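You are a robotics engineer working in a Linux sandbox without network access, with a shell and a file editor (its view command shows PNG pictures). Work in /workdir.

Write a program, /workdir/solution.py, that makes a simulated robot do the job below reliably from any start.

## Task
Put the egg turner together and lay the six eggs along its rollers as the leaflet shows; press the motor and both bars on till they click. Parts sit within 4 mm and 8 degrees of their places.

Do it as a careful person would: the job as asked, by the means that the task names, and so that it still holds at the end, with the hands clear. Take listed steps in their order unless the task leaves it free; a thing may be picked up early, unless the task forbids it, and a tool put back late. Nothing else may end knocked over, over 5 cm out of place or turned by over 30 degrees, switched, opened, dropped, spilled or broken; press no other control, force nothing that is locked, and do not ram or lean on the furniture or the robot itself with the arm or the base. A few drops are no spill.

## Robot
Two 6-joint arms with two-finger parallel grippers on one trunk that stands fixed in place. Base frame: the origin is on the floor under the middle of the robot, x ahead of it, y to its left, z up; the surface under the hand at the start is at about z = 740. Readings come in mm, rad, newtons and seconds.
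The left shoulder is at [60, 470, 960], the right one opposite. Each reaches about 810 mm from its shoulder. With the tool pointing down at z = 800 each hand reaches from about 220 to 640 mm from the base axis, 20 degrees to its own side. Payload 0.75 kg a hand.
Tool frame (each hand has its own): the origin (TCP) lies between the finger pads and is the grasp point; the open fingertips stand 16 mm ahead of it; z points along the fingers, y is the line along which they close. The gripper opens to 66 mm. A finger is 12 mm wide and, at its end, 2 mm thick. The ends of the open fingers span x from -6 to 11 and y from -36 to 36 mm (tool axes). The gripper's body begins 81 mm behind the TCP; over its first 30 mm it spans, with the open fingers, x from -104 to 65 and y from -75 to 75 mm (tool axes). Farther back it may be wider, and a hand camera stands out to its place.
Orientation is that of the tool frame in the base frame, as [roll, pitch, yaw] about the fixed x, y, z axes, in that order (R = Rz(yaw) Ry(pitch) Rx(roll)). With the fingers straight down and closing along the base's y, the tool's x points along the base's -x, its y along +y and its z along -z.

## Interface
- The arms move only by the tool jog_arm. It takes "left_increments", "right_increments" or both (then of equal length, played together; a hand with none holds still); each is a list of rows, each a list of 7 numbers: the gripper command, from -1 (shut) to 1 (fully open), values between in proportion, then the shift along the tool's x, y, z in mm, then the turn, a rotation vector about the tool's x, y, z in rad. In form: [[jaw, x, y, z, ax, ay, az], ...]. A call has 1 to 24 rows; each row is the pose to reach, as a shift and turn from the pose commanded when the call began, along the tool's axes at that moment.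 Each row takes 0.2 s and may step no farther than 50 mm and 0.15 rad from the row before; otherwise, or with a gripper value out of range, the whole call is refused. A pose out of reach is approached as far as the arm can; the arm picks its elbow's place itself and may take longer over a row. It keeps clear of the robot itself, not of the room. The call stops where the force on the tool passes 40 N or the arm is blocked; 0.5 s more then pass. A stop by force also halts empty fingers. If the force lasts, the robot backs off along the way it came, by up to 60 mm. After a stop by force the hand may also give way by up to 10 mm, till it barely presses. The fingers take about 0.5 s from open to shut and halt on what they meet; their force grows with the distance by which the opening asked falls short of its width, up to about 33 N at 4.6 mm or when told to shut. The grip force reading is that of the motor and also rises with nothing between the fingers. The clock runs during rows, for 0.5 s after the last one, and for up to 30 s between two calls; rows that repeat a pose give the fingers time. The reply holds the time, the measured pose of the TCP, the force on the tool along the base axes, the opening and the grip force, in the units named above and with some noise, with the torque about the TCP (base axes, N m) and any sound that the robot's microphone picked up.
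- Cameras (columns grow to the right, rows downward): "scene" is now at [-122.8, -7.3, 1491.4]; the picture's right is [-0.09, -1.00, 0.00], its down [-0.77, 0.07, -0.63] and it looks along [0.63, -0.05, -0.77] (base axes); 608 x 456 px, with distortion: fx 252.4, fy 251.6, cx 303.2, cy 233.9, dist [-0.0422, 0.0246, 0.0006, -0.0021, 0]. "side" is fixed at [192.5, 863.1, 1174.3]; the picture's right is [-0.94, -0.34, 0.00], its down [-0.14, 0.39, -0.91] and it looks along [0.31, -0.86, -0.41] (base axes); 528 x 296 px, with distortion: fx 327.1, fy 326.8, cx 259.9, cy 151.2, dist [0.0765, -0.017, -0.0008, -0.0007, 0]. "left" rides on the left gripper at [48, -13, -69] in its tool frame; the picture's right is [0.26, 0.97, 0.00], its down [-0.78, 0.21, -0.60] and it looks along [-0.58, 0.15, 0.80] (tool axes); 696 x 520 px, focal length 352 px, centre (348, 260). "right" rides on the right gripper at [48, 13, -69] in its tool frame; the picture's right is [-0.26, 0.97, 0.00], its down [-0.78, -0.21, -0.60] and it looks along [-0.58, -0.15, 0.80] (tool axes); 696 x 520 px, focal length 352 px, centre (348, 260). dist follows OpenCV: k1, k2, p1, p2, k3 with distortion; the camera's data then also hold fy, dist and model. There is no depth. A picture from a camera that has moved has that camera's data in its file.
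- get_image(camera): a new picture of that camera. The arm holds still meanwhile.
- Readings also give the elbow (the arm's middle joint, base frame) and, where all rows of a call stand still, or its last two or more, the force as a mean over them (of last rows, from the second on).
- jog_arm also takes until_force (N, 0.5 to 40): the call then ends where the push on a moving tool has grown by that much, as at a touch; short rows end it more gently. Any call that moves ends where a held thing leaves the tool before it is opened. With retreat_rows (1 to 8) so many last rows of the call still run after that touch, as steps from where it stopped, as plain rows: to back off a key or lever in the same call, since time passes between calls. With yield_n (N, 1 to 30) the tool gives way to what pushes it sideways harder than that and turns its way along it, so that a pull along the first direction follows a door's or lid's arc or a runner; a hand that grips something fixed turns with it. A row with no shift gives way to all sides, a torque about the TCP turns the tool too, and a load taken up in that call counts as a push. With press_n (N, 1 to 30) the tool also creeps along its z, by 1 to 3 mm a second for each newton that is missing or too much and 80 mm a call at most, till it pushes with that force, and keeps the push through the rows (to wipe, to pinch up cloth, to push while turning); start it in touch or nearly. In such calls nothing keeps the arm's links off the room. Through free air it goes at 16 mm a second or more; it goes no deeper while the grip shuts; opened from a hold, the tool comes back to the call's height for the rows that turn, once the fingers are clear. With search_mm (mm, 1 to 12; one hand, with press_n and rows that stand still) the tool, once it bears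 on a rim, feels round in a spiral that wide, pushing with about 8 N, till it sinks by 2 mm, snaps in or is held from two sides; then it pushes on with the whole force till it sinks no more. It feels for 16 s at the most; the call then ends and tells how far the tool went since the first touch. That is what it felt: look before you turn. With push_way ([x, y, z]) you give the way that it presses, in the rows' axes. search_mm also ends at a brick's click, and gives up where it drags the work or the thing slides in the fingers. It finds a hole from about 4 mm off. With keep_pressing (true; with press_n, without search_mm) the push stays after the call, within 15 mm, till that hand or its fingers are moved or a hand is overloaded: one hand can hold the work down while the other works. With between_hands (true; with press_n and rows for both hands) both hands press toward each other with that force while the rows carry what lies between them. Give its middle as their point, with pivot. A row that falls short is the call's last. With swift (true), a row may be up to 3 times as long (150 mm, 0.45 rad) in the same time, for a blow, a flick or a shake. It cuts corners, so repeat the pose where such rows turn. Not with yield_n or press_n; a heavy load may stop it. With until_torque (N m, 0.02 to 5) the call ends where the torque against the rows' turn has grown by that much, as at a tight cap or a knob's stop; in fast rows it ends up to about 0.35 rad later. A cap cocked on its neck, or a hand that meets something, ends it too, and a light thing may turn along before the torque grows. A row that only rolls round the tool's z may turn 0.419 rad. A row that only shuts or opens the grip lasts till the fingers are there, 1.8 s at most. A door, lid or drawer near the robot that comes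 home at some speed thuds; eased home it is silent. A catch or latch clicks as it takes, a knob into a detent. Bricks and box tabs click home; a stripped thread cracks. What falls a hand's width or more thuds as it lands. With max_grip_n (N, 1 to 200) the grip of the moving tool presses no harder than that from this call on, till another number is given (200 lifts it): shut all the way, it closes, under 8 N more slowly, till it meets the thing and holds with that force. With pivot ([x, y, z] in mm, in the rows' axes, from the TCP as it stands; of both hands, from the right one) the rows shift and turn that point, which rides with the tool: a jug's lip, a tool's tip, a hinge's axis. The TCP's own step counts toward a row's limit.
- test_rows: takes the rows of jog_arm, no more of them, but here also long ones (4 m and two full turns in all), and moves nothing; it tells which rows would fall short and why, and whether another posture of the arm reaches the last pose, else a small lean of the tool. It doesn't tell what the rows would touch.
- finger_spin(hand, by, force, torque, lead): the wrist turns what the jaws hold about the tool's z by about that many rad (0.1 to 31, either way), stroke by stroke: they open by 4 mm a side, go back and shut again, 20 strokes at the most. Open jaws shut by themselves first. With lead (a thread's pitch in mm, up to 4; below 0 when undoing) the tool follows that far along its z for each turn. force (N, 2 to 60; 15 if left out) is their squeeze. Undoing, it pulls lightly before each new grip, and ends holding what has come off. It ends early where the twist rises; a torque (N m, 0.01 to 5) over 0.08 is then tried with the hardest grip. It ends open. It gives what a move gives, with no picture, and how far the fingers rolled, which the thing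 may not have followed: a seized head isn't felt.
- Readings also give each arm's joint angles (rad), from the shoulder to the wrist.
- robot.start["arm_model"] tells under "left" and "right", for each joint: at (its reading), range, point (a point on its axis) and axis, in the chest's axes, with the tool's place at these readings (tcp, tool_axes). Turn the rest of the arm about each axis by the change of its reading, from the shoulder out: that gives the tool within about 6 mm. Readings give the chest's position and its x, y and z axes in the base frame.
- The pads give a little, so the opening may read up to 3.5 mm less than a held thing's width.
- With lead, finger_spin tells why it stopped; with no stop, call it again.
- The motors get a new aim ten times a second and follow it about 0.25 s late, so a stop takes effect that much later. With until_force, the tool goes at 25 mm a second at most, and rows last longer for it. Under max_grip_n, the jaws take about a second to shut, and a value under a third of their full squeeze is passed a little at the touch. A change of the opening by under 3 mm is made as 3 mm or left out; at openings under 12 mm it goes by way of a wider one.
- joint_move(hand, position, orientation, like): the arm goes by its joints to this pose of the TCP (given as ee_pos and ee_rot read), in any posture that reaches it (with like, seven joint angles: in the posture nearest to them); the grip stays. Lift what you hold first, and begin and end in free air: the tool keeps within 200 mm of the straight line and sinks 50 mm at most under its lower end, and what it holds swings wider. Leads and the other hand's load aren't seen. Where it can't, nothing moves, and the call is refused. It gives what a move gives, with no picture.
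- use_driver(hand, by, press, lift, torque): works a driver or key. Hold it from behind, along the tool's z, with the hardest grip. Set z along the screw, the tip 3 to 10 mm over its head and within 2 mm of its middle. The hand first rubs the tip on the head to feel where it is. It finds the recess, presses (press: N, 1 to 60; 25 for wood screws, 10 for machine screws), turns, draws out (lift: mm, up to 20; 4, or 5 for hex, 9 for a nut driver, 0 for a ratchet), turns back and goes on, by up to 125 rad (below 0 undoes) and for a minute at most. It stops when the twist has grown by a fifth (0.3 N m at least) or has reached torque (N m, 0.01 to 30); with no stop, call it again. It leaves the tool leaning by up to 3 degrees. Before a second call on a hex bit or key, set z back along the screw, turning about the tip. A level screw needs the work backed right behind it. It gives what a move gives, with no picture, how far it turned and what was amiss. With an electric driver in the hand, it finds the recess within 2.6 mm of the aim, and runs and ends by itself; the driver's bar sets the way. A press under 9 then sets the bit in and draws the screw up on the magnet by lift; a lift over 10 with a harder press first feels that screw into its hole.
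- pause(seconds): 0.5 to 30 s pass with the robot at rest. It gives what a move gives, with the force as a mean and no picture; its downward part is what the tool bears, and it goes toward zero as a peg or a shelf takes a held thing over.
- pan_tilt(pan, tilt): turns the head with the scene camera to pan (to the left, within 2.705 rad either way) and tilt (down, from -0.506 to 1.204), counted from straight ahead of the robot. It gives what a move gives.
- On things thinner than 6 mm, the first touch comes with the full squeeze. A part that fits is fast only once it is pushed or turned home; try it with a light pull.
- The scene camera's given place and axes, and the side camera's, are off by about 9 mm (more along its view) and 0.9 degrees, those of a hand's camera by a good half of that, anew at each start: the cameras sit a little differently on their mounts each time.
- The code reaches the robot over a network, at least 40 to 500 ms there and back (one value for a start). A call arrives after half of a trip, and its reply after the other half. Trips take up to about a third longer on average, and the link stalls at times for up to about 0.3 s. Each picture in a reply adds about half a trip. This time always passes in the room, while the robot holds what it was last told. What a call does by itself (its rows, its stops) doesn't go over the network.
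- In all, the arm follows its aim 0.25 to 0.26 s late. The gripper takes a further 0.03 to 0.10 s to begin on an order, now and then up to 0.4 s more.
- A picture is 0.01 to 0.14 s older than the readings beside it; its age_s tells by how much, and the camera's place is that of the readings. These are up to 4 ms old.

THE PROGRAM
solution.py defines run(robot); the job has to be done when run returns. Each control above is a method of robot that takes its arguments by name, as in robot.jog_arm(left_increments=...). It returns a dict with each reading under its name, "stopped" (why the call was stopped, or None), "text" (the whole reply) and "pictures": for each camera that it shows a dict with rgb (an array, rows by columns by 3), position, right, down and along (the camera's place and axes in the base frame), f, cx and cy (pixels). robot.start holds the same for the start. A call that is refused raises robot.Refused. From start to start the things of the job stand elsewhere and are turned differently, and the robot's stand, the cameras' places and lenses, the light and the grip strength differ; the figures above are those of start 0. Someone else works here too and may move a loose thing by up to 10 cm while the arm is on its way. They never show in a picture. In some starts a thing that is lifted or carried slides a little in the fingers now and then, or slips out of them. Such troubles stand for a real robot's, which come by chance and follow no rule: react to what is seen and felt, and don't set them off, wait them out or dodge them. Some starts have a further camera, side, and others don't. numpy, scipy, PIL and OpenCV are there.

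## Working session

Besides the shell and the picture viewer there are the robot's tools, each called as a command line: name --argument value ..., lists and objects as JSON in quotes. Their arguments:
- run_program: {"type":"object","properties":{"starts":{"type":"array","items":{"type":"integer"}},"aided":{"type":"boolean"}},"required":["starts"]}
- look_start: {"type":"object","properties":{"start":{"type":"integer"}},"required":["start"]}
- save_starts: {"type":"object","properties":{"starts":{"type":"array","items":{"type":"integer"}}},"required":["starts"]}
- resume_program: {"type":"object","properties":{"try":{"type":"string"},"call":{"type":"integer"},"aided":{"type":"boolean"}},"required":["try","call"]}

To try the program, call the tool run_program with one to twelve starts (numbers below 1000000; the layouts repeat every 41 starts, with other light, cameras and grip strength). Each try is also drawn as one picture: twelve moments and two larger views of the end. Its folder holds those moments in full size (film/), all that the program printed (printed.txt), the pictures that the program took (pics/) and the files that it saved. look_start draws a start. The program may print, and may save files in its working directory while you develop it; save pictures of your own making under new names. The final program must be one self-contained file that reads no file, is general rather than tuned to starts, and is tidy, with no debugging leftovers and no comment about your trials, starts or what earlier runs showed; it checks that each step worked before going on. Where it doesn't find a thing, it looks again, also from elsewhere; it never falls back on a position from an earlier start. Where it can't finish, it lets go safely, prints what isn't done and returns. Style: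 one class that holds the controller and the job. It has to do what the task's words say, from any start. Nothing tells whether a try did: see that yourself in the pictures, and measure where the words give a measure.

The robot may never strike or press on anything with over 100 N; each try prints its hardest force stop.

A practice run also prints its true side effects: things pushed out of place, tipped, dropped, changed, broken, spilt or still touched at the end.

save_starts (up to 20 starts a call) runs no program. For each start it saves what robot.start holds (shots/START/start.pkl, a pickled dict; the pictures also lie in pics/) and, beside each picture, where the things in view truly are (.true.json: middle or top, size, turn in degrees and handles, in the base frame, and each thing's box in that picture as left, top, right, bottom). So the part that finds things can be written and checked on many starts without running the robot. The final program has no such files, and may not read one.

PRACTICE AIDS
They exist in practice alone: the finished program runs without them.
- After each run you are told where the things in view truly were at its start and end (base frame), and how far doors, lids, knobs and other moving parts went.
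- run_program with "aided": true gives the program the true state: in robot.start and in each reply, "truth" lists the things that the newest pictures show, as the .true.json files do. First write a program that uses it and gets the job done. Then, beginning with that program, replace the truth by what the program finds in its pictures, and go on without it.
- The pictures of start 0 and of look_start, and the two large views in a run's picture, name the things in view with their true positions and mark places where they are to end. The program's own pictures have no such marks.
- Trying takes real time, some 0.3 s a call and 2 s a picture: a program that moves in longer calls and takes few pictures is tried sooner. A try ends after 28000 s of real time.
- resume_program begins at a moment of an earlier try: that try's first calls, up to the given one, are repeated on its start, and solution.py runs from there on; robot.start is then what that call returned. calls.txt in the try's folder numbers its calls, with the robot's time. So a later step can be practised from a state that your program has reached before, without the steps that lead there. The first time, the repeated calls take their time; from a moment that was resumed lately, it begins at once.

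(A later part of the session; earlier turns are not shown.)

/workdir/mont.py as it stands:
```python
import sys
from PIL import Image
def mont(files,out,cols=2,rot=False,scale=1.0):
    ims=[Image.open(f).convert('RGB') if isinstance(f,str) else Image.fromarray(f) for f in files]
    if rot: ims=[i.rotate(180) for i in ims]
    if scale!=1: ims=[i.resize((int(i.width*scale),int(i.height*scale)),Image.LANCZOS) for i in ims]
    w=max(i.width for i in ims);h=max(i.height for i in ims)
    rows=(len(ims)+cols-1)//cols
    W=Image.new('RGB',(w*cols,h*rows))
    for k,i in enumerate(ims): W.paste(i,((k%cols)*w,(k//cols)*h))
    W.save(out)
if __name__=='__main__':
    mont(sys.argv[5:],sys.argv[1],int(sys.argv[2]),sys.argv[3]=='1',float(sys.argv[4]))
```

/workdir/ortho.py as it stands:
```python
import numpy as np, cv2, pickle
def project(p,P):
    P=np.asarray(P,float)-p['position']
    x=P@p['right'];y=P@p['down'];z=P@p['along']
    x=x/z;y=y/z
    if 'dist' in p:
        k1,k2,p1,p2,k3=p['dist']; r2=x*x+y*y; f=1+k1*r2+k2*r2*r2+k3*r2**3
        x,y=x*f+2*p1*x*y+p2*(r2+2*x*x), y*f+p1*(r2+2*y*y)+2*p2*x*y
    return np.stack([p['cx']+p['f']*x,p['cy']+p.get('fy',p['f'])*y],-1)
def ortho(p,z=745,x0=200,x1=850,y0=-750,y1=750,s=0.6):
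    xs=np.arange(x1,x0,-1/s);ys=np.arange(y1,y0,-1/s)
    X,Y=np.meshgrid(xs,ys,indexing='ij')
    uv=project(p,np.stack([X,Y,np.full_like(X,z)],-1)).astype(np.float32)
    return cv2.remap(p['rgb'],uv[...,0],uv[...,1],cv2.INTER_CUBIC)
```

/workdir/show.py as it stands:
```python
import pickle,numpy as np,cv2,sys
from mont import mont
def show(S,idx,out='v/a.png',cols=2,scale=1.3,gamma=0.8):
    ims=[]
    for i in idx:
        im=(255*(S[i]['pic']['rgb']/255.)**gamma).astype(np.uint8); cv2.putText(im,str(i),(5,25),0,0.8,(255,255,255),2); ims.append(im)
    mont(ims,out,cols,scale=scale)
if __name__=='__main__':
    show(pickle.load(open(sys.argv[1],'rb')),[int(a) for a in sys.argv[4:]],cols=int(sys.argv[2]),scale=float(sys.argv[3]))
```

View /workdir/v/a.png

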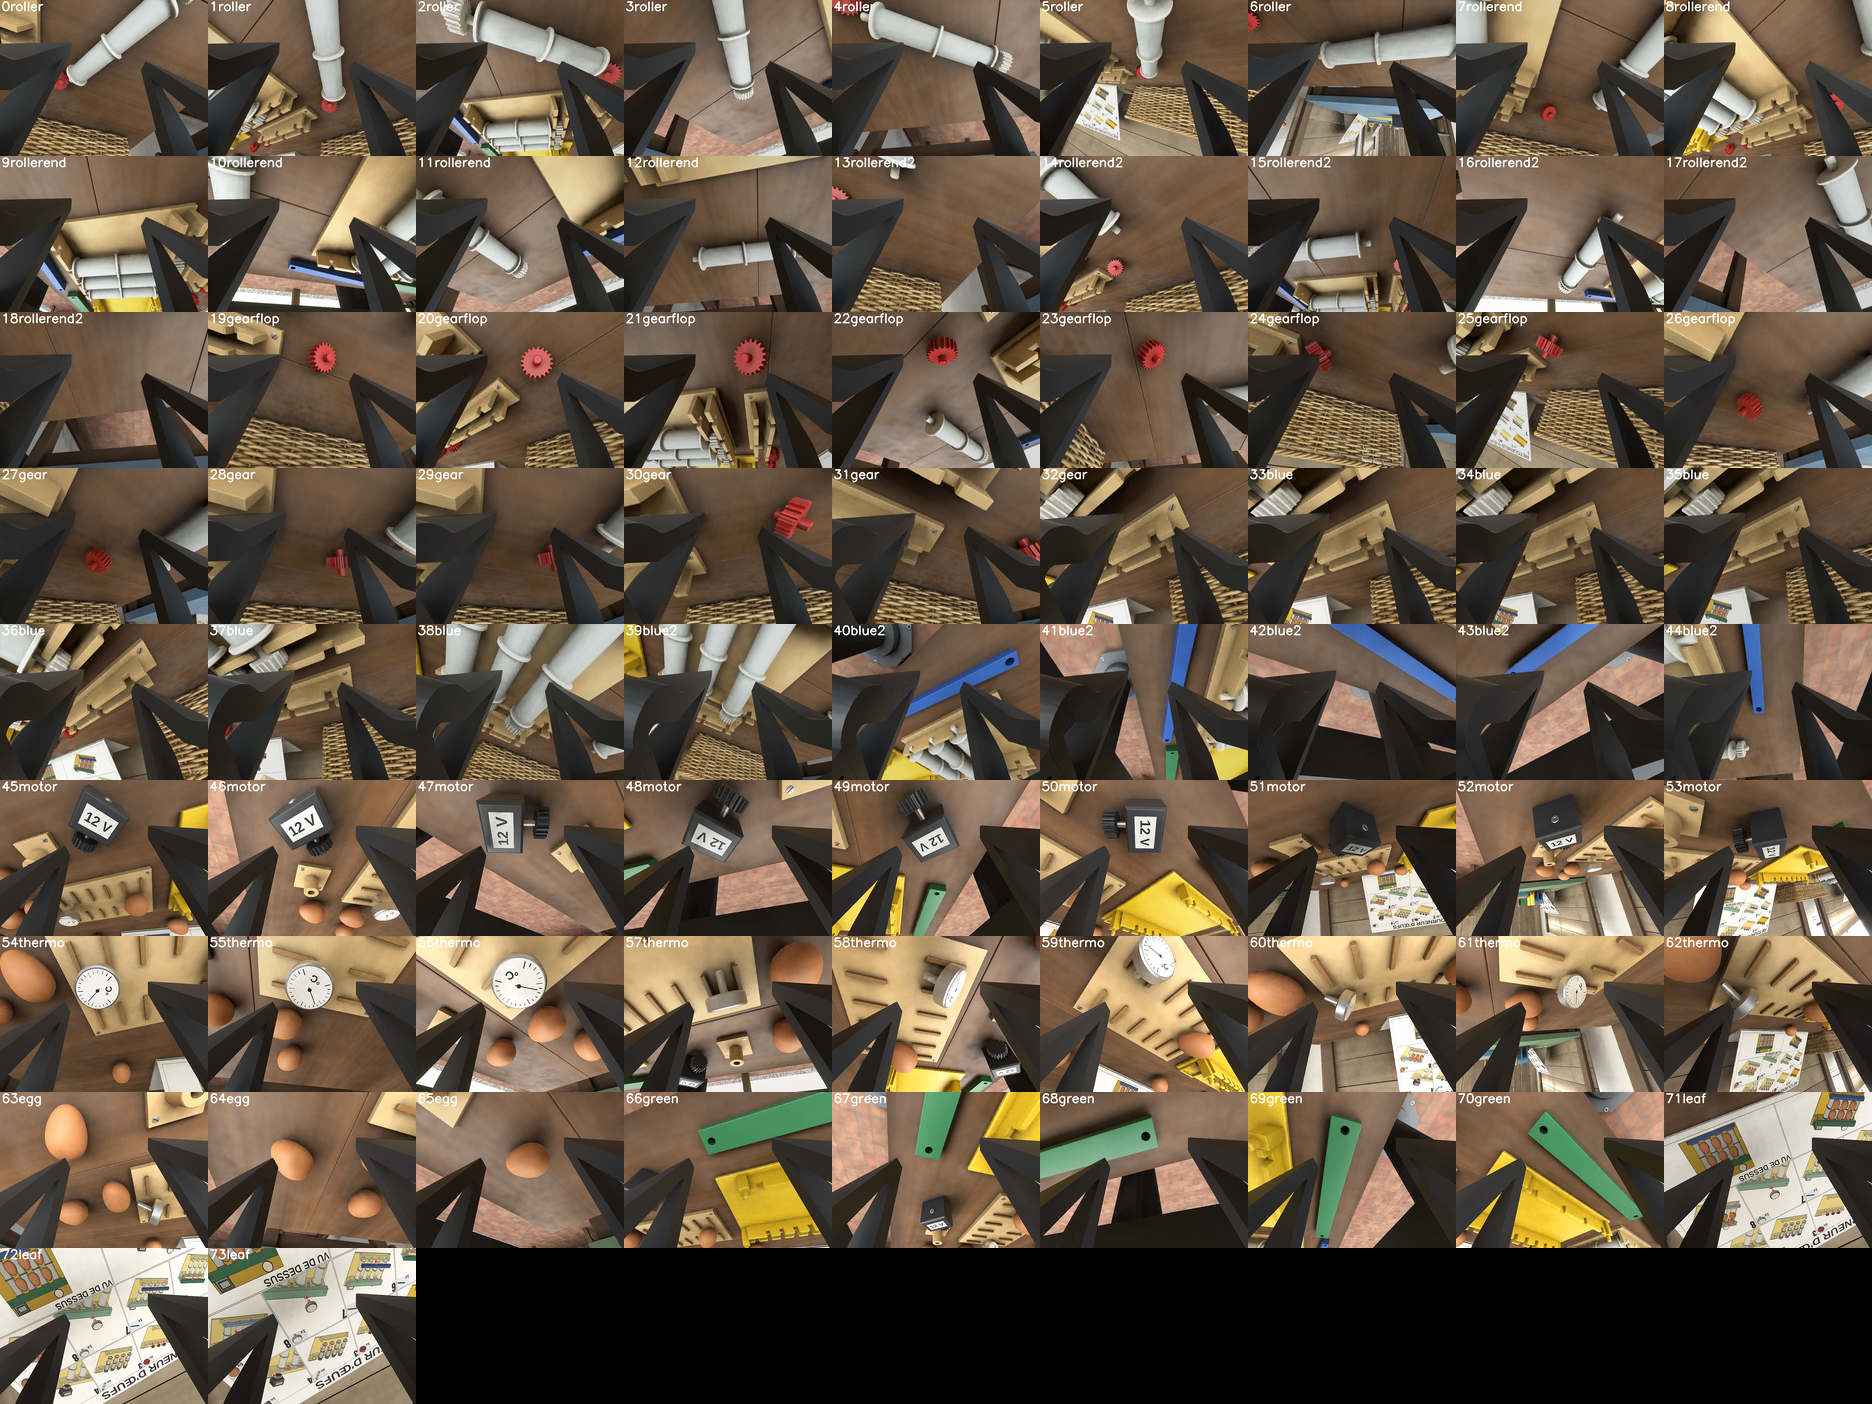

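```bash
cd /workdir; python3 - <<'EOF'
import pickle,numpy as np,cv2
from mont import mont
S=pickle.load(open('s2.pkl','rb'))
def crop(i,x,y,w,h,s=3):
    im=(255*(S[i]['pic']['rgb'][y:y+h,x:x+w]/255.)**0.75).astype(np.uint8)
    im=cv2.resize(im,(600,450),interpolation=cv2.INTER_CUBIC); cv2.putText(im,str(i),(5,25),0,0.8,(255,255,255),2); return im
mont([crop(2,60,0,600,450),crop(4,60,0,600,450),crop(21,320,80,200,150),crop(25,280,40,200,150),crop(30,420,80,240,180),crop(50,160,20,320,240),crop(52,180,20,320,240),crop(53,200,40,320,240),crop(60,200,130,240,180),crop(57,220,80,240,180),crop(63,60,20,320,240),crop(68,160,20,320,240)],'v/a.png',3)
EOF
```

```text
(no output)
```

View /workdir/v/a.png

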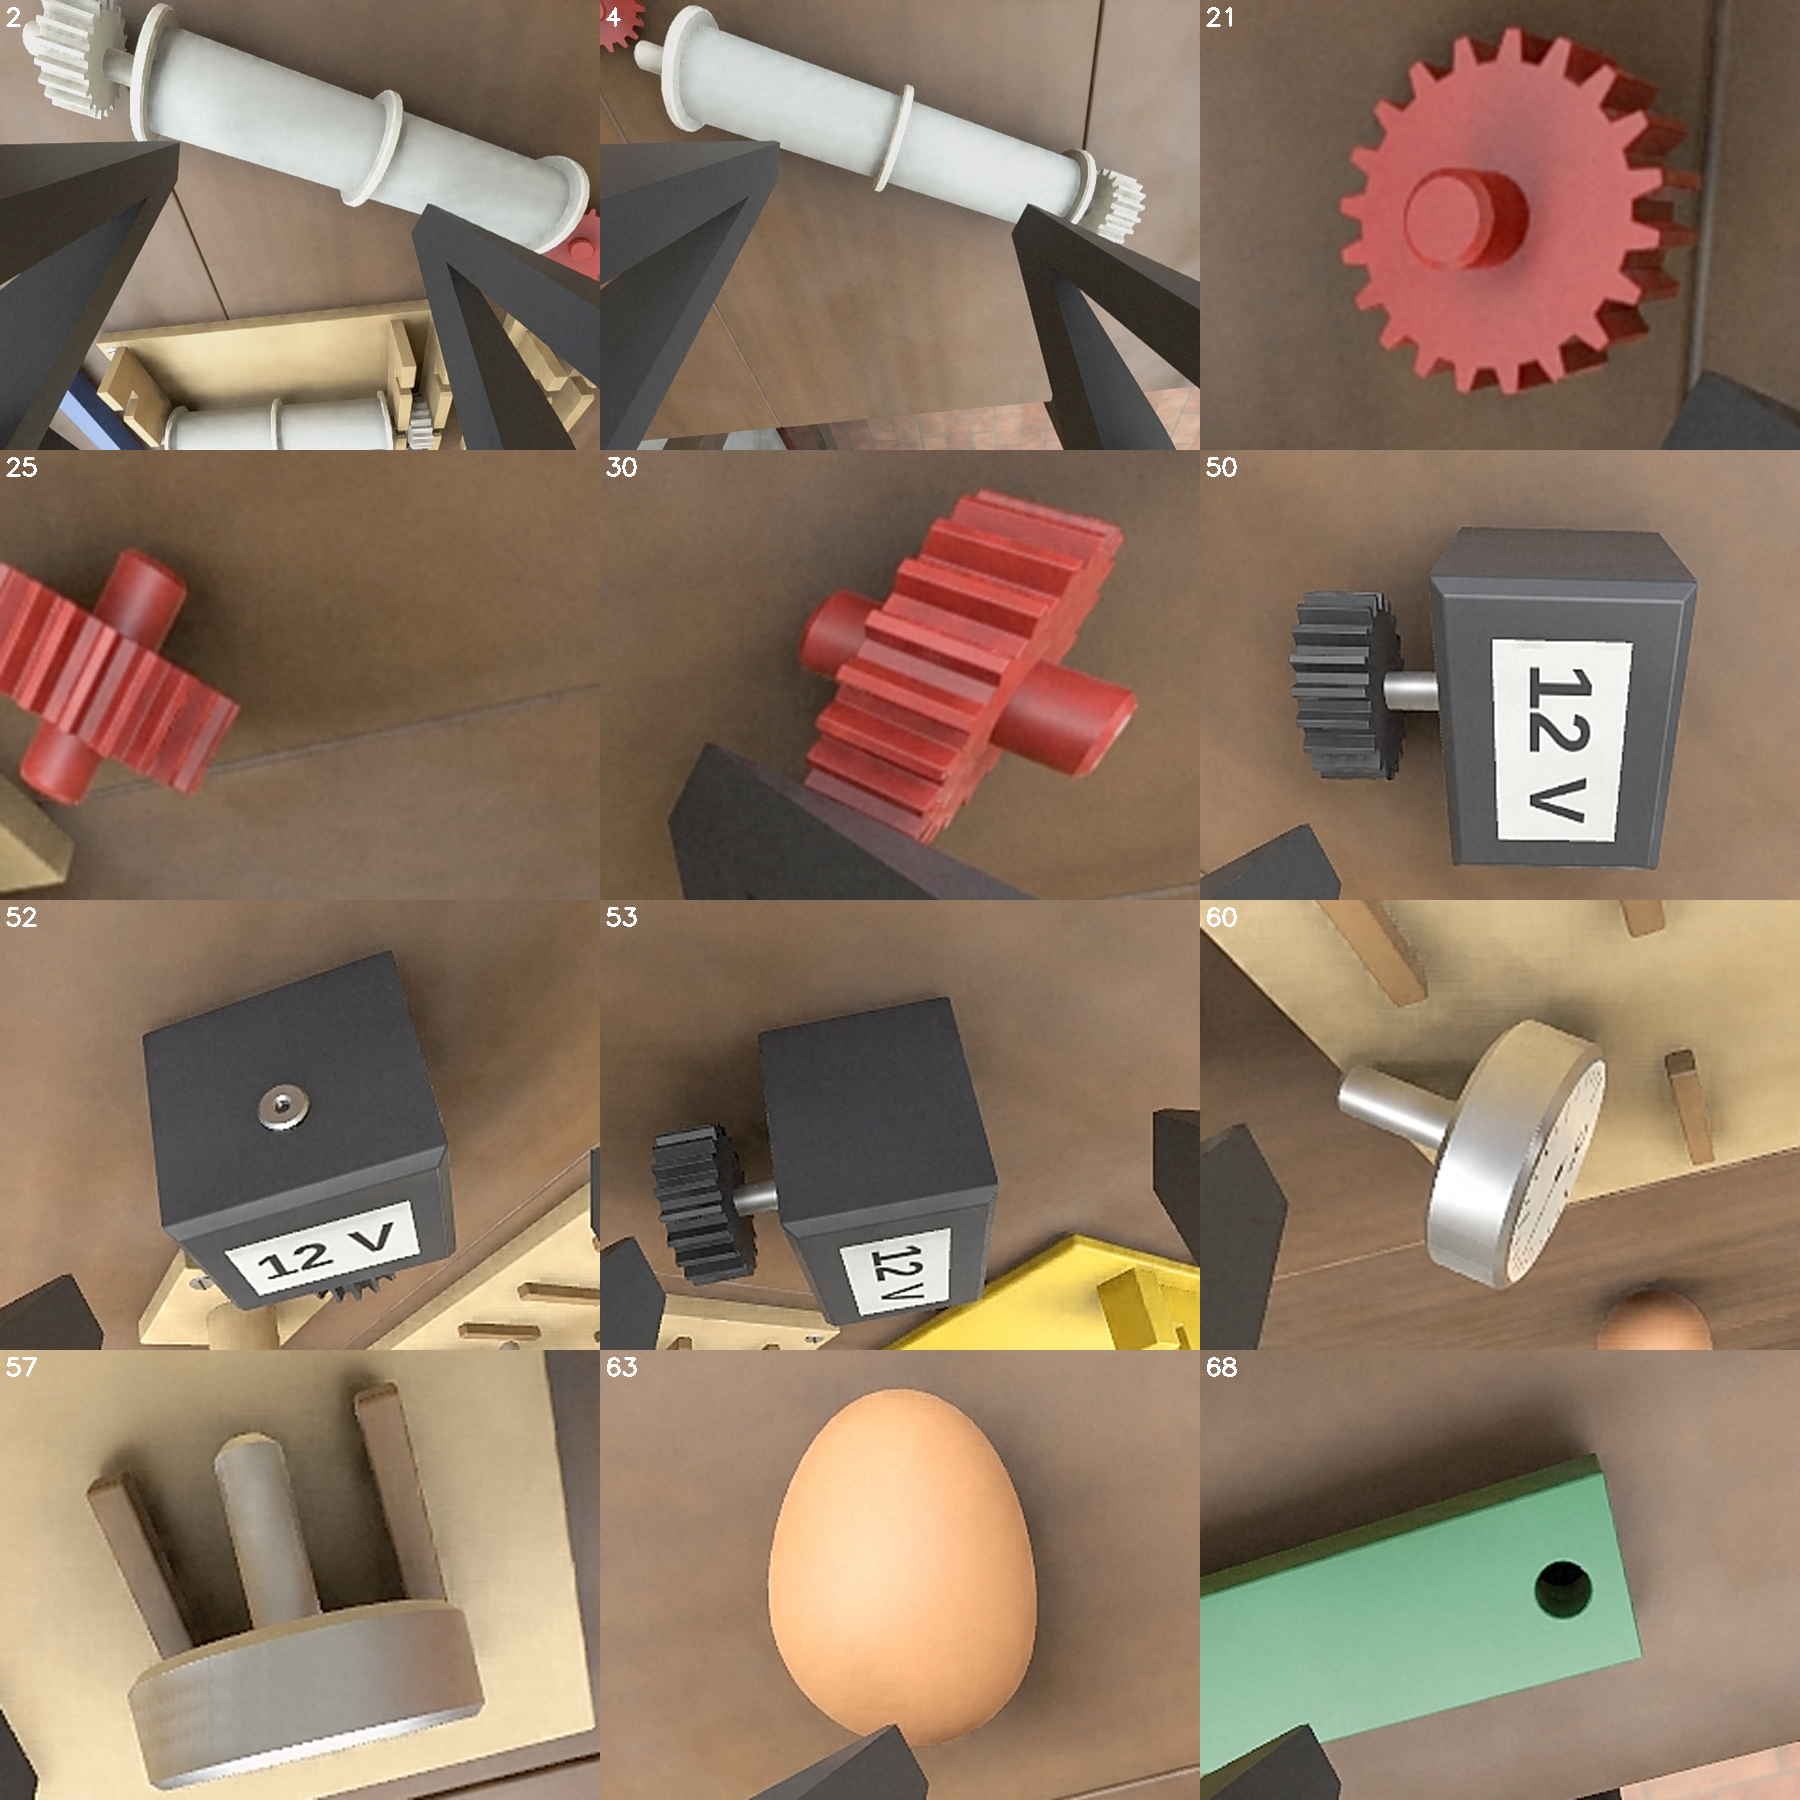

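```bash
cd /workdir; python3 show.py s1.pkl 3 1.0 1 3 18 30 33 36 39 23 25
```

```text
(no output)
```

View /workdir/v/a.png

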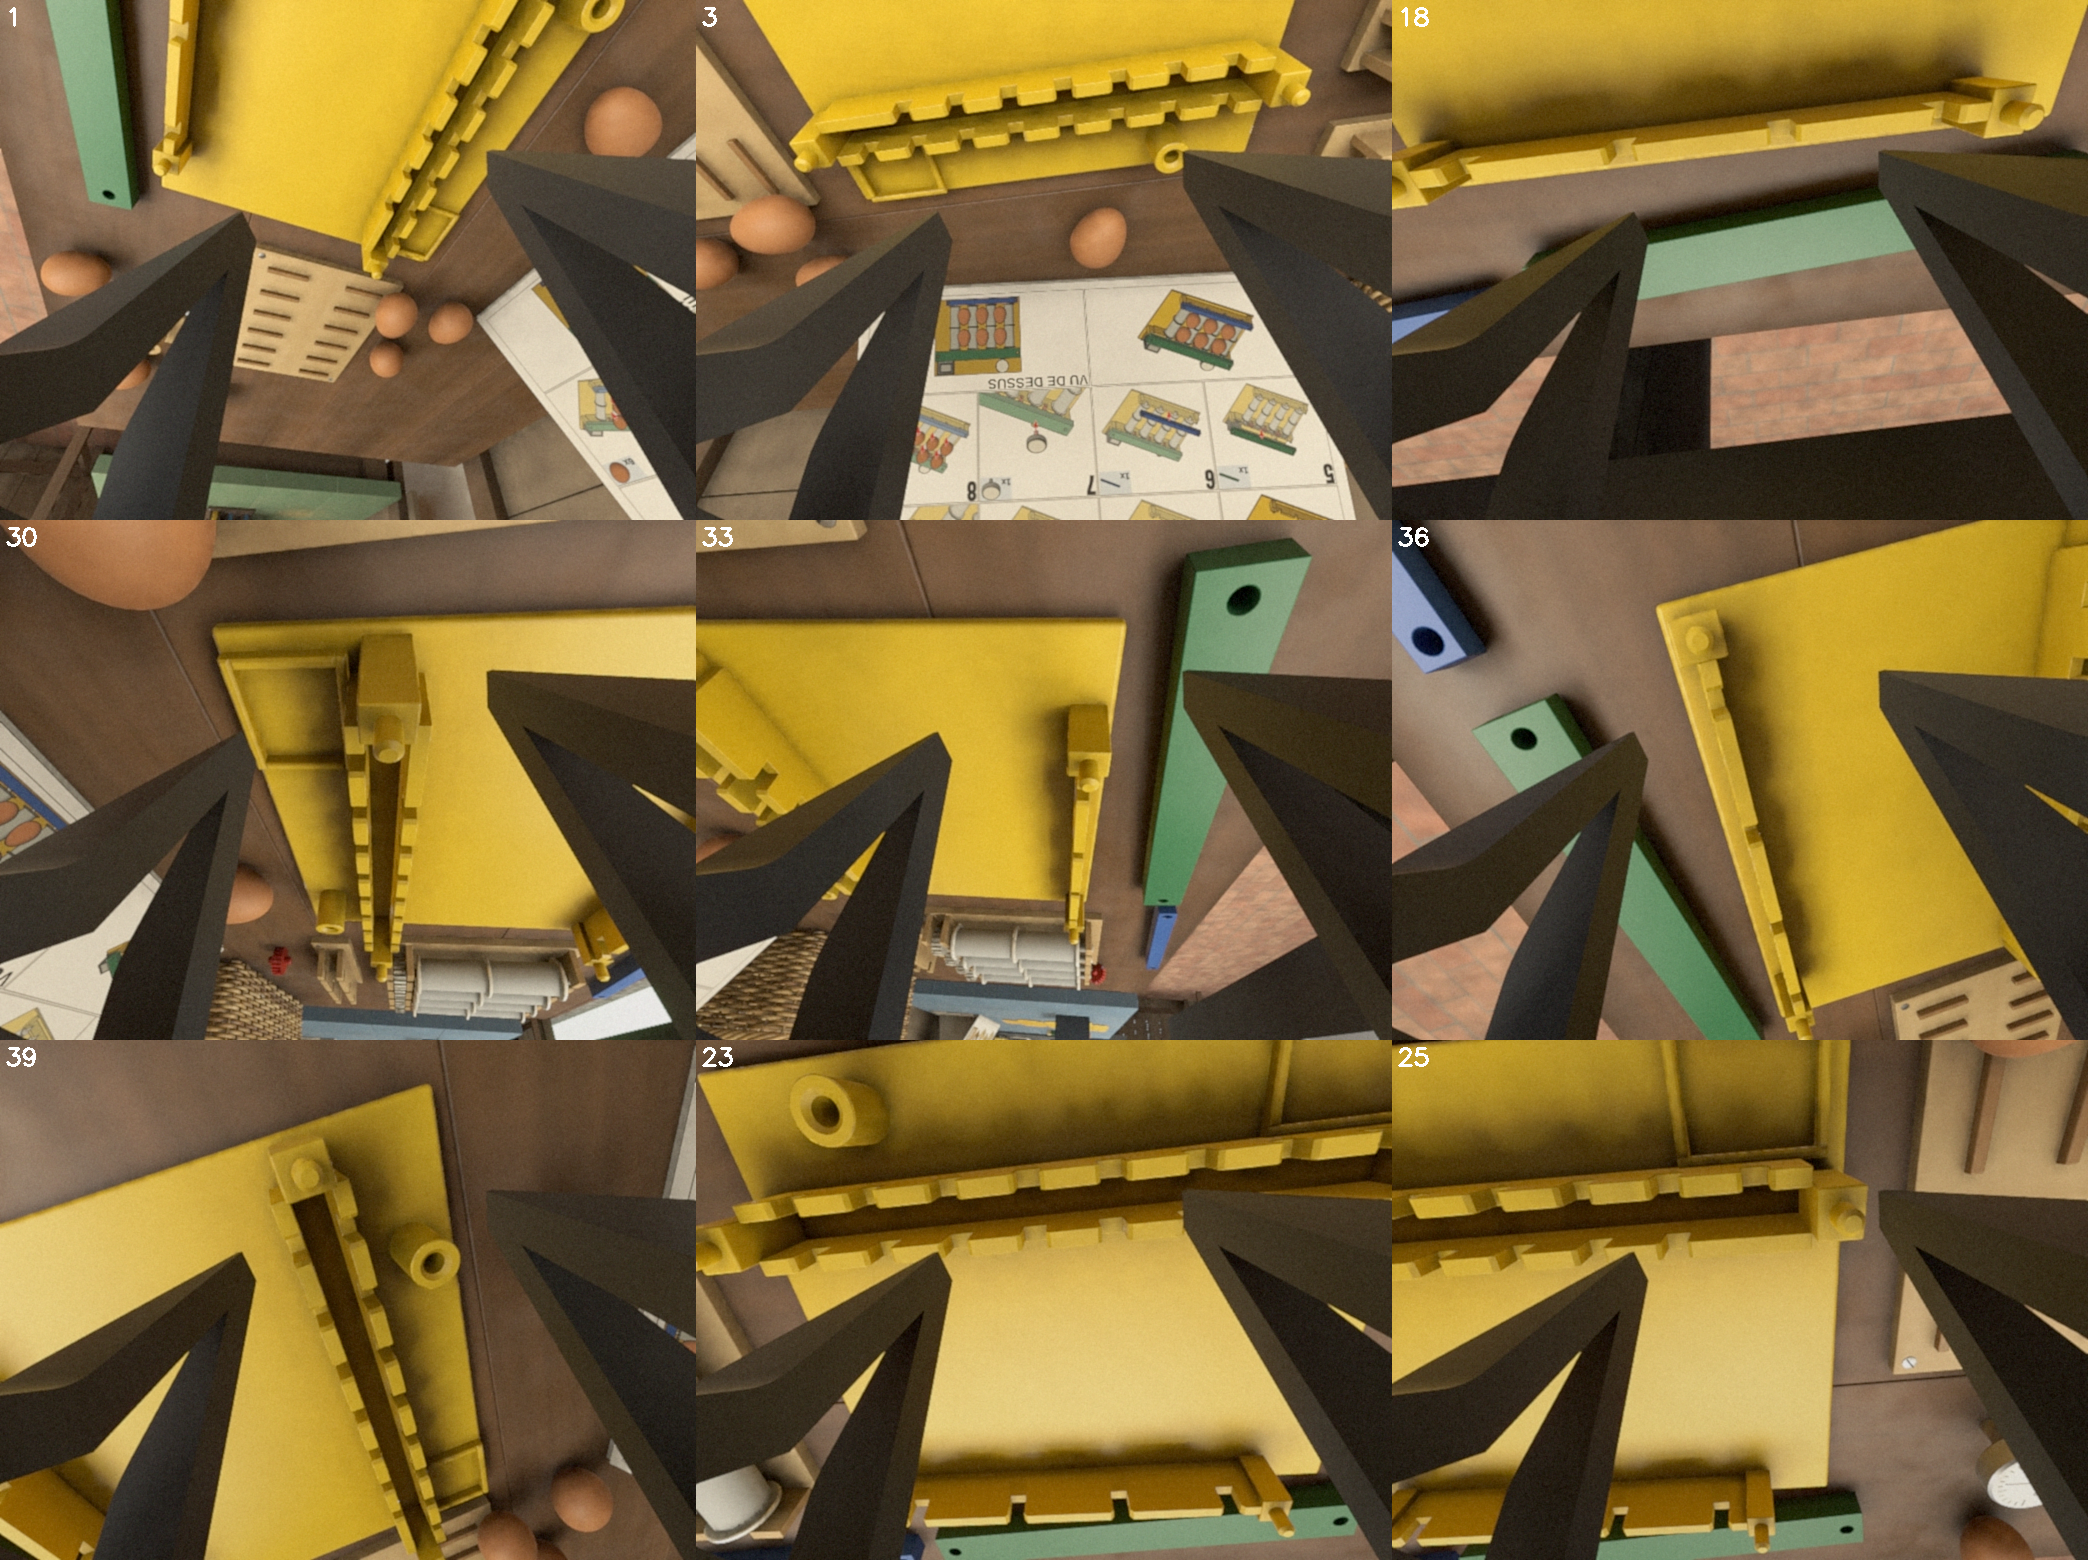

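```bash
cd /workdir; cat > ba0.py <<'EOF'
import pickle,numpy as np
from scipy.optimize import least_squares
from kin import *
S=pickle.load(open('s1.pkl','rb'))
s=1.3
O={1:dict(pegNR=(162,168),cNR=(163,185),pegFR=(376,272),tube=(598,10),gR=(108,194),pkFL=(458,216),pkFR=(423,262)),
3:dict(pegFR=(108,163),pegFL=(604,96),tube=(476,157),pkFR=(175,201),pkFL=(250,193)),
30:dict(pegFR=(389,227),pegFL=(381,457),cFR=(214,108),tube=(328,409),pegNL=(603,455),pkFR=(218,139),pkFL=(258,248)),
33:dict(cNR=(429,103),pegNR=(394,263),pegNL=(377,419),gR=(547,79),gL=(466,381)),
36:dict(cNL=(265,88),pegNL=(307,120),pegNR=(410,512),gL=(132,219)),
39:dict(cFL=(431,45),pegFL=(305,132),tube=(434,223),pkFL=(481,405),pkFR=(488,450)),
23:dict(tube=(125,70),cFL=(1,33),pegNR=(592,492),gR=(645,481),gL=(259,512)),
25:dict(pegFR=(461,185),cNR=(436,446),pegNR=(370,507),gR=(455,489)),
7:dict(pegFR=(110/s,165/s),pkFR=(264/s,258/s),pkFL=(414/s,246/s)),
9:dict(pegFL=(823/s,168/s),tube=(505/s,277/s)),
14:dict(pegNR=(283/s,91/s),cNR=(182/s,30/s),pegFR=(336/s,543/s),tube=(801/s,561/s)),
24:dict(pegNR=(615/s,661/s),pegNL=(81/s,671/s),cNR=(681/s,577/s),gR=(712/s,637/s))}
names='xN xF yL yR zP pNx pFx pNL pNR pFL pFR zpeg tx ty tz pkx pkL pkR pkz gx1 gy1 gx2 gy2'.split()
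g0=np.array([345,580,-20,-280,745,355,525,-30,-230,-30,-270,790,560,-70,770,575,-220,-270,750,300,-50,316,-300.])
def pts(g):
    d=dict(zip(names,g)); globals().update(d)
    return dict(cNR=(xN,yR,zP),cNL=(xN,yL,zP),cFR=(xF,yR,zP),cFL=(xF,yL,zP),pegNR=(pNx,pNR,zpeg),pegNL=(pNx,pNL,zpeg),pegFR=(pFx,pFR,zpeg),pegFL=(pFx,pFL,zpeg),tube=(tx,ty,tz),pkFR=(pkx,pkR,pkz),pkFL=(pkx,pkL,pkz),gL=(gx1,gy1,755),gR=(gx2,gy2,755))
def cam(i,d):
    p=S[i]['pic'];R=np.array([p['right'],p['down'],p['along']]).T
    return p['position']+d[:3],Rot.from_rotvec(d[3:]).as_matrix()@R
def res(x):
    P=pts(x[:len(g0)]);r=[]
    for k,i in enumerate(O):
        d=x[len(g0)+6*k:][:6];c,R=cam(i,d)
        for n,uv in O[i].items():
            X=(np.array(P[n])-c)@R; r+=list(352*X[:2]/X[2]+[348,260]-uv)
        r+=list(d[:3]/8)+list(d[3:]/0.05)
    r+=[(gx1+gx2)/2-308,(gy1+gy2)/2+176, (pFL-pFR)-np.hypot(gx1-gx2,gy1-gy2)]
    return np.array(r)
o=least_squares(res,np.r_[g0,np.zeros(6*len(O))],loss='soft_l1')
print(dict(zip(names,np.round(o.x[:len(g0)],1).tolist())),np.std(o.fun))
for k,i in enumerate(O):
    d=o.x[len(g0)+6*k:][:6];print(i,np.round(d[:3],1),np.round(np.degrees(d[3:]),1))
pickle.dump({i:cam(i,o.x[len(g0)+6*k:][:6]) for k,i in enumerate(O)},open('ba0.pkl','wb'))
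EOF
python3 ba0.py
```

```text
{'xN': 355.7, 'xF': 582.9, 'yL': -20.3, 'yR': -287.2, 'zP': 743.8, 'pNx': 366.6, 'pFx': 530.5, 'pNL': -33.3, 'pNR': -246.2, 'pFL': -26.0, 'pFR': -273.3, 'zpeg': 784.4, 'tx': 566.1, 'ty': -74.1, 'tz': 763.7, 'pkx': 585.0, 'pkL': -222.9, 'pkR': -276.8, 'pkz': 743.1, 'gx1': 291.3, 'gy1': -53.8, 'gx2': 323.8, 'gy2': -300.2} 1.3869500136550093
1 [-5.4 -9.6 -0.9] [-2.4 -2.9  8.1]
3 [10.9  1.9 -7.1] [-6.2 -1.5  6.8]
30 [21.3 22.5 -2.9] [-6.3 -0.3 11.6]
33 [18.9  8.2  3.5] [-4.8 -2.4 12.9]
36 [-26.2  16.1   2.1] [-3.1 -5.4 11.6]
39 [-20.7  29.8 -22. ] [-6.8 -5.1  8.7]
23 [ 2.7 20.1 -2.9] [-4.1 -2.4  8.3]
25 [ 7.  31.8 -7.9] [-3.7 -0.5 11.8]
7 [  6.    3.  -12.1] [-7.7 -2.   7.6]
9 [  3.6   3.  -13.9] [-5.7 -3.1  8.4]
14 [  6.5 -10.9  -2.7] [-3.3 -0.8 10.6]
24 [ 4.2 14.7 -3.3] [-3.3 -1.8  8. ]
```

```bash
cd /workdir; cat >> ba0.py <<'EOF'
P=pts(o.x[:len(g0)])
for k,i in enumerate(O):
    d=o.x[len(g0)+6*k:][:6];c,R=cam(i,d);s=''
    for n,uv in O[i].items():
        X=(np.array(P[n])-c)@R; s+=f' {n}{np.round(352*X[:2]/X[2]+[348,260]-uv,1)}'
    print(i,s)
EOF
sed -i 's/r+=list(d\[:3\]\/8)+list(d\[3:\]\/0.05)/r+=list(d[:3]\/30)+list(d[3:]\/0.2)/' ba0.py; python3 ba0.py
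```

```text
{'xN': 356.1, 'xF': 583.6, 'yL': -18.7, 'yR': -286.5, 'zP': 743.8, 'pNx': 366.7, 'pFx': 531.2, 'pNL': -32.3, 'pNR': -245.5, 'pFL': -23.1, 'pFR': -271.7, 'zpeg': 783.8, 'tx': 566.9, 'ty': -71.0, 'tz': 762.2, 'pkx': 586.3, 'pkL': -221.0, 'pkR': -275.6, 'pkz': 742.1, 'gx1': 291.5, 'gy1': -52.5, 'gx2': 324.4, 'gy2': -299.8} 0.631100107050607
1 [-7.5 -9.5  0. ] [-2.1 -3.2  8.5]
3 [11.5  9.3 -7.3] [-7.2 -1.4  6.4]
30 [22.2 23.4 -2.2] [-6.5 -0.3 11.6]
33 [19.   9.   2.6] [-4.7 -2.5 13. ]
36 [-28.3  16.2   3.6] [-2.6 -6.4 11.6]
39 [-23.   32.8 -28.8] [-7.7 -7.3  8.3]
23 [ 4.4 22.9 -3.3] [-4.3 -2.2  8.6]
25 [ 7.8 34.  -9.5] [-4.1 -0.2 12. ]
7 [  6.    6.3 -12.5] [-8.2 -2.1  7.5]
9 [  2.8   6.9 -16. ] [-5.3 -3.6  7.3]
14 [  6.1 -10.1  -3.3] [-3.4 -0.8 11. ]
24 [ 5.9 17.5 -4.6] [-3.5 -1.4  8.5]
1  pegNR[-0.3  0.1] cNR[-1.4  0.8] pegFR[ 1.  -0.2] tube[-0.  0.] gR[ 1.  -1.1] pkFL[-0.7  0.5] pkFR[ 0.4 -0.2]
3  pegFR[-0.5 -0.3] pegFL[-0.3  0.6] tube[ 0.6 -1.2] pkFR[1.6 0.7] pkFL[-0.5 -0.1]
30  pegFR[ 0.2 -0.4] pegFL[-0.8  0.2] cFR[-0.7  0.6] tube[ 2.6 -0.8] pegNL[-0.4  0.3] pkFR[ 0.  -0.6] pkFL[0.4 0.9]
33  cNR[0.4 0.3] pegNR[-0.   0.2] pegNL[-1.   0.1] gR[-0.3 -0.3] gL[ 0.7 -0.3]
36  cNL[-0.3 -0.2] pegNL[0.1 0. ] pegNR[-0.1  0.1] gL[0.3 0.1]
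39  cFL[-0.2  0.3] pegFL[-0.2 -0.2] tube[0.6 0.2] pkFL[ 0.6 -0.3] pkFR[-0.7  0. ]
23  tube[-0.1 -0.3] cFL[-0.   0.4] pegNR[ 0.7 -0.1] gR[-0.6  0.2] gL[-0.1 -0.2]
25  pegFR[0.  0.1] cNR[-1.  -3.4] pegNR[-0.1  0. ] gR[1.  1.1]
7  pegFR[ 0. -0.] pkFR[-0.  0.] pkFL[-0. -0.]
9  pegFL[-0. -0.] tube[0. 0.]
14  pegNR[ 0.2 -0.3] cNR[-0.5  0.4] pegFR[ 0.4 -0.3] tube[-0.2  0.4]
24  pegNR[-0.   0.2] pegNL[0.1 0. ] cNR[ 0.3 -2.4] gR[-0.4  0.9]
```

```bash
cd /workdir; cat >> ba0.py <<'EOF'
print('free')
N=list(P); x0=np.r_[np.array([P[n] for n in N]).ravel(),o.x[len(g0):]]; n3=3*len(N)
def res2(x):
    P=dict(zip(N,x[:n3].reshape(-1,3)));r=[]
    for k,i in enumerate(O):
        d=x[n3+6*k:][:6];c,R=cam(i,d)
        for n,uv in O[i].items():
            X=(np.array(P[n])-c)@R; r+=list(352*X[:2]/X[2]+[348,260]-uv)
        r+=list(d[:3]/15)+list(d[3:]/0.1)
    r+=list((P['gL']+P['gR'])/2-[308,-176,755])+[P['gL'][2]-P['gR'][2]]
    return np.array(r)
o=least_squares(res2,x0,loss='soft_l1')
for n,p in zip(N,o.x[:n3].reshape(-1,3)): print(n,np.round(p,1))
for k,i in enumerate(O):
    d=o.x[n3+6*k:][:6];print(i,np.round(d[:3],1),np.round(np.degrees(d[3:]),1))
EOF
python3 ba0.py | sed -n '/free/,$p'
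```

```text
free
cNR [ 343.5 -291.9  745.3]
cNL [369.3 -25.  727.1]
cFR [ 601.2 -296.8  674.2]
cFL [607.  -45.5 737. ]
pegNR [ 357.9 -253.8  783.9]
pegNL [380.5 -37.  783.6]
pegFR [ 517.2 -299.   784.8]
pegFL [548.3 -47.2 781.6]
tube [ 580.5 -102.7  760.9]
pkFR [ 574.1 -310.6  739.6]
pkFL [ 580.4 -255.6  740.6]
gL [304.7 -50.3 755.3]
gR [ 311.2 -301.2  755.1]
1 [ -4.2 -31.1   2.9] [-1.  -3.8  1.9]
3 [  8.  -23.3  -5.4] [-4.5 -2.6  0.9]
30 [ 0.9 -6.3  3.3] [-7.4  0.8  4.5]
33 [-1.1  2.6 -0.9] [-4.1 -2.3  6.7]
36 [-8.1 16.6 -4.8] [-5.3 -3.4  5.7]
39 [ -0.4   8.5 -10.9] [-5.2 -3.9  2.2]
23 [  5.9 -12.4   0.2] [-3.7 -2.5  1.1]
25 [ -4.    0.4 -10.5] [-3.  0.  5.]
7 [  0.1 -21.4 -11.2] [-6.8 -2.4  1.3]
9 [  9.7  -9.6 -10.8] [-9.2 -2.6  0.5]
14 [  1.3 -18.   -5.3] [-3.5 -1.3  4.4]
24 [ -1.  -17.2  -2.9] [-3.  -1.7  0.9]
```

```bash
cd /workdir; python3 - <<'EOF'
src=open('ba0.py').read().split("o=least_squares(res,")[0]
exec(src)
def res(x):
    P=pts(x[:len(g0)]);r=[];f,cx,cy,k1,fy=x[-5:]
    for k,i in enumerate(O):
        d=x[len(g0)+6*k:][:6];c,R=cam(i,d)
        for n,uv in O[i].items():
            X=(np.array(P[n])-c)@R; u=X[:2]/X[2]; r+=list(np.array([f,fy])*u*(1+k1*u@u)+[cx,cy]-uv)
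        r+=list(d[:3]/30)+list(d[3:]/0.2)
    r+=[(gx1+gx2)/2-308,(gy1+gy2)/2+176, (pFL-pFR)-np.hypot(gx1-gx2,gy1-gy2),np.hypot(gx1-gx2,gy1-gy2)-246]
    return np.array(r)
o=least_squares(res,np.r_[g0,np.zeros(6*len(O)),352,348,260,0,352],loss='soft_l1',x_scale='jac')
print(dict(zip(names,np.round(o.x[:len(g0)],1).tolist())),np.std(o.fun),o.x[-5:])
for k,i in enumerate(O):
    d=o.x[len(g0)+6*k:][:6];print(i,np.round(d[:3],1),np.round(np.degrees(d[3:]),1))
EOF
python3 -c "
from ortho import *; from mont import mont
ims=[]
for i in [0,1,7,33]:
    d=pickle.load(open(f'shots/{i}/start.pkl','rb'))
    im=ortho(d['pictures']['scene'],x0=220,x1=680,y0=-450,y1=450,s=1.0); cv2.putText(im,str(i),(5,25),0,1,(255,255,0),2); ims.append(im)
mont(ims,f'v/a.png',2)
"
```

```text
{'xN': 355.5, 'xF': 577.4, 'yL': -23.2, 'yR': -284.7, 'zP': 746.1, 'pNx': 363.9, 'pFx': 525.7, 'pNL': -34.0, 'pNR': -246.1, 'pFL': -25.7, 'pFR': -271.6, 'zpeg': 785.7, 'tx': 561.6, 'ty': -74.2, 'tz': 765.1, 'pkx': 580.0, 'pkL': -220.6, 'pkR': -273.9, 'pkz': 744.9, 'gx1': 292.4, 'gy1': -54.1, 'gx2': 323.7, 'gy2': -298.1} 0.5282846556035811 [3.78822393e+02 3.48978259e+02 2.79753493e+02 1.47289950e-02
 3.81037749e+02]
1 [-20.2  -2.6  17.4] [-3.9 -4.9  8.9]
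3 [-5.2  7.2  6.2] [-7.2 -4.   6.4]
30 [16.7 15.9  4.8] [-2.8 -0.6 11.9]
33 [12.7  0.3  7.9] [-0.9 -5.  13.3]
36 [-36.4  20.6  11.7] [-6.4 -7.7 11.1]
39 [-28.7  35.3 -15.9] [-10.3  -6.    7.9]
23 [ 2.4 17.8 10.4] [-3.6 -0.4  8.3]
25 [ 6.2 30.9 -1.6] [-2.3  2.7 12.4]
7 [-4.7 10.4 -2.8] [-9.4 -3.9  6.9]
9 [-6.   1.9 -5.4] [-6.6 -4.7  8.8]
14 [-2.2 -9.8  8.2] [-3.2 -3.4 11. ]
24 [ 3.7 13.4  7.5] [-2.5  0.6  8.3]
```

View /workdir/v/a.png

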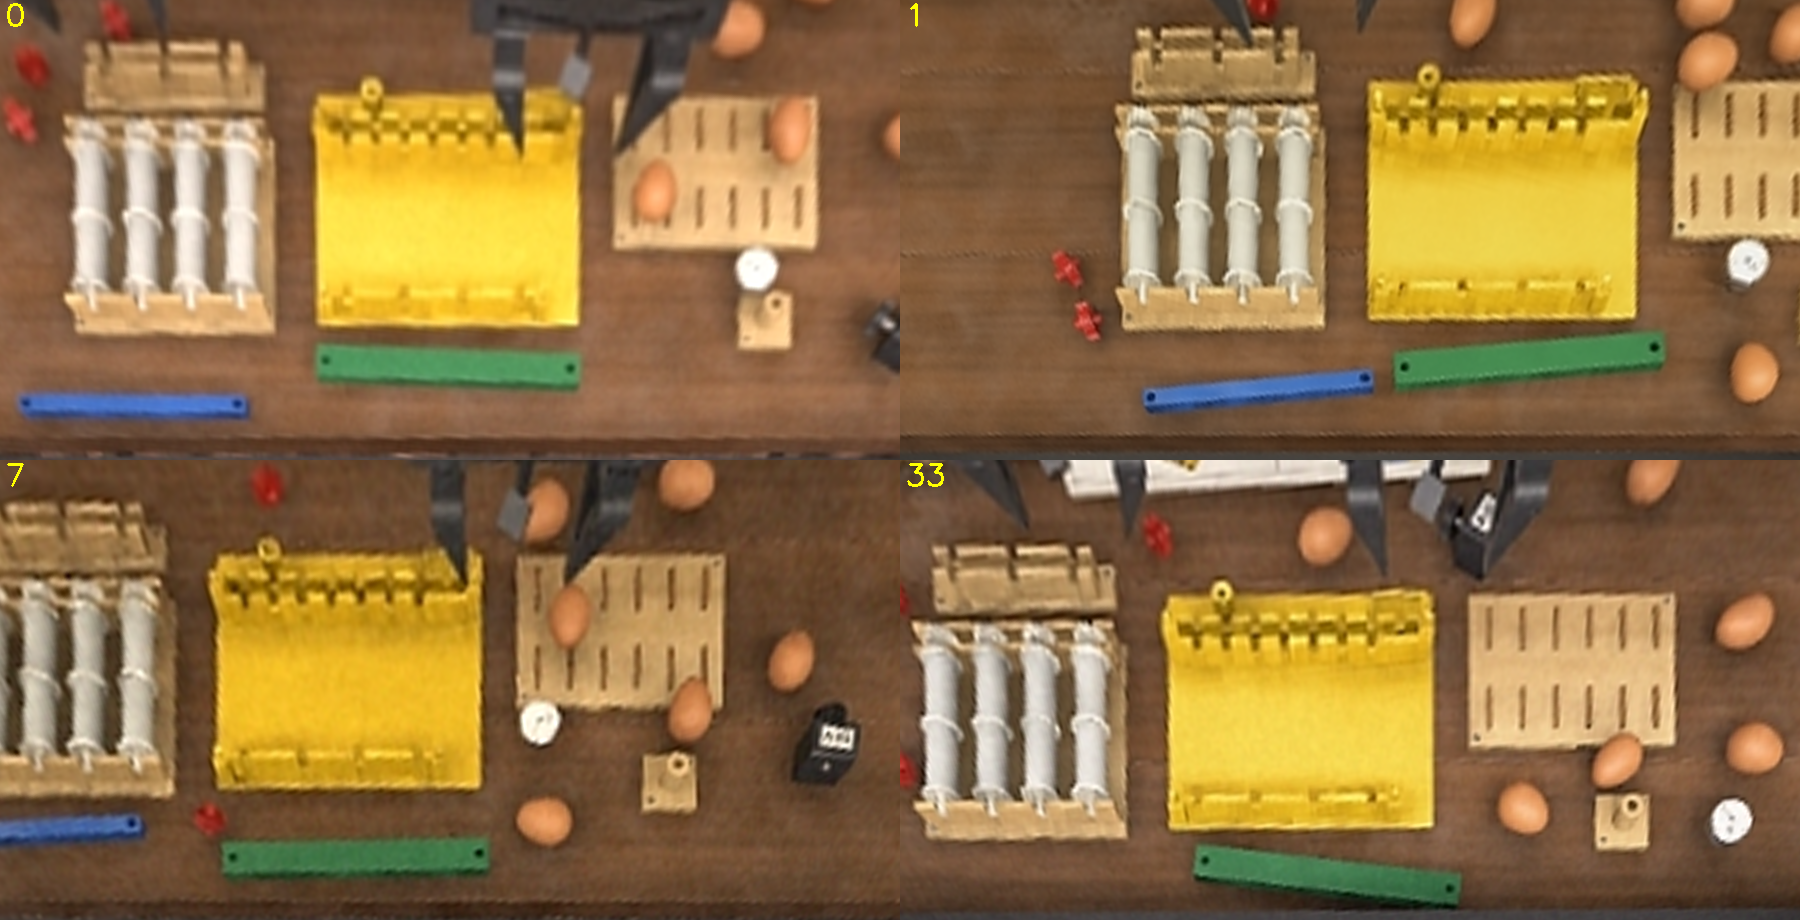

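```bash
cd /workdir; python3 -c "
from ortho import *; from mont import mont
S=pickle.load(open('s1.pkl','rb'))
ims=[]
for i in [0,1,3,33,36,39,23,25,14]:
    im=ortho(S[i]['pic'],z=745,x0=260,x1=640,y0=-350,y1=50,s=1.2)
    for x in (355,585): cv2.line(im,(0,int((640-x)*1.2)),(500,int((640-x)*1.2)),(0,0,255),1)
    for y in (-20,-284): cv2.line(im,(int((50-y)*1.2),0),(int((50-y)*1.2),500),(0,0,255),1)
    cv2.putText(im,str(i),(5,25),0,1,(255,255,255),2); ims.append(im)
mont(ims,f'v/a.png',3)
"
```

```text
(no output)
```

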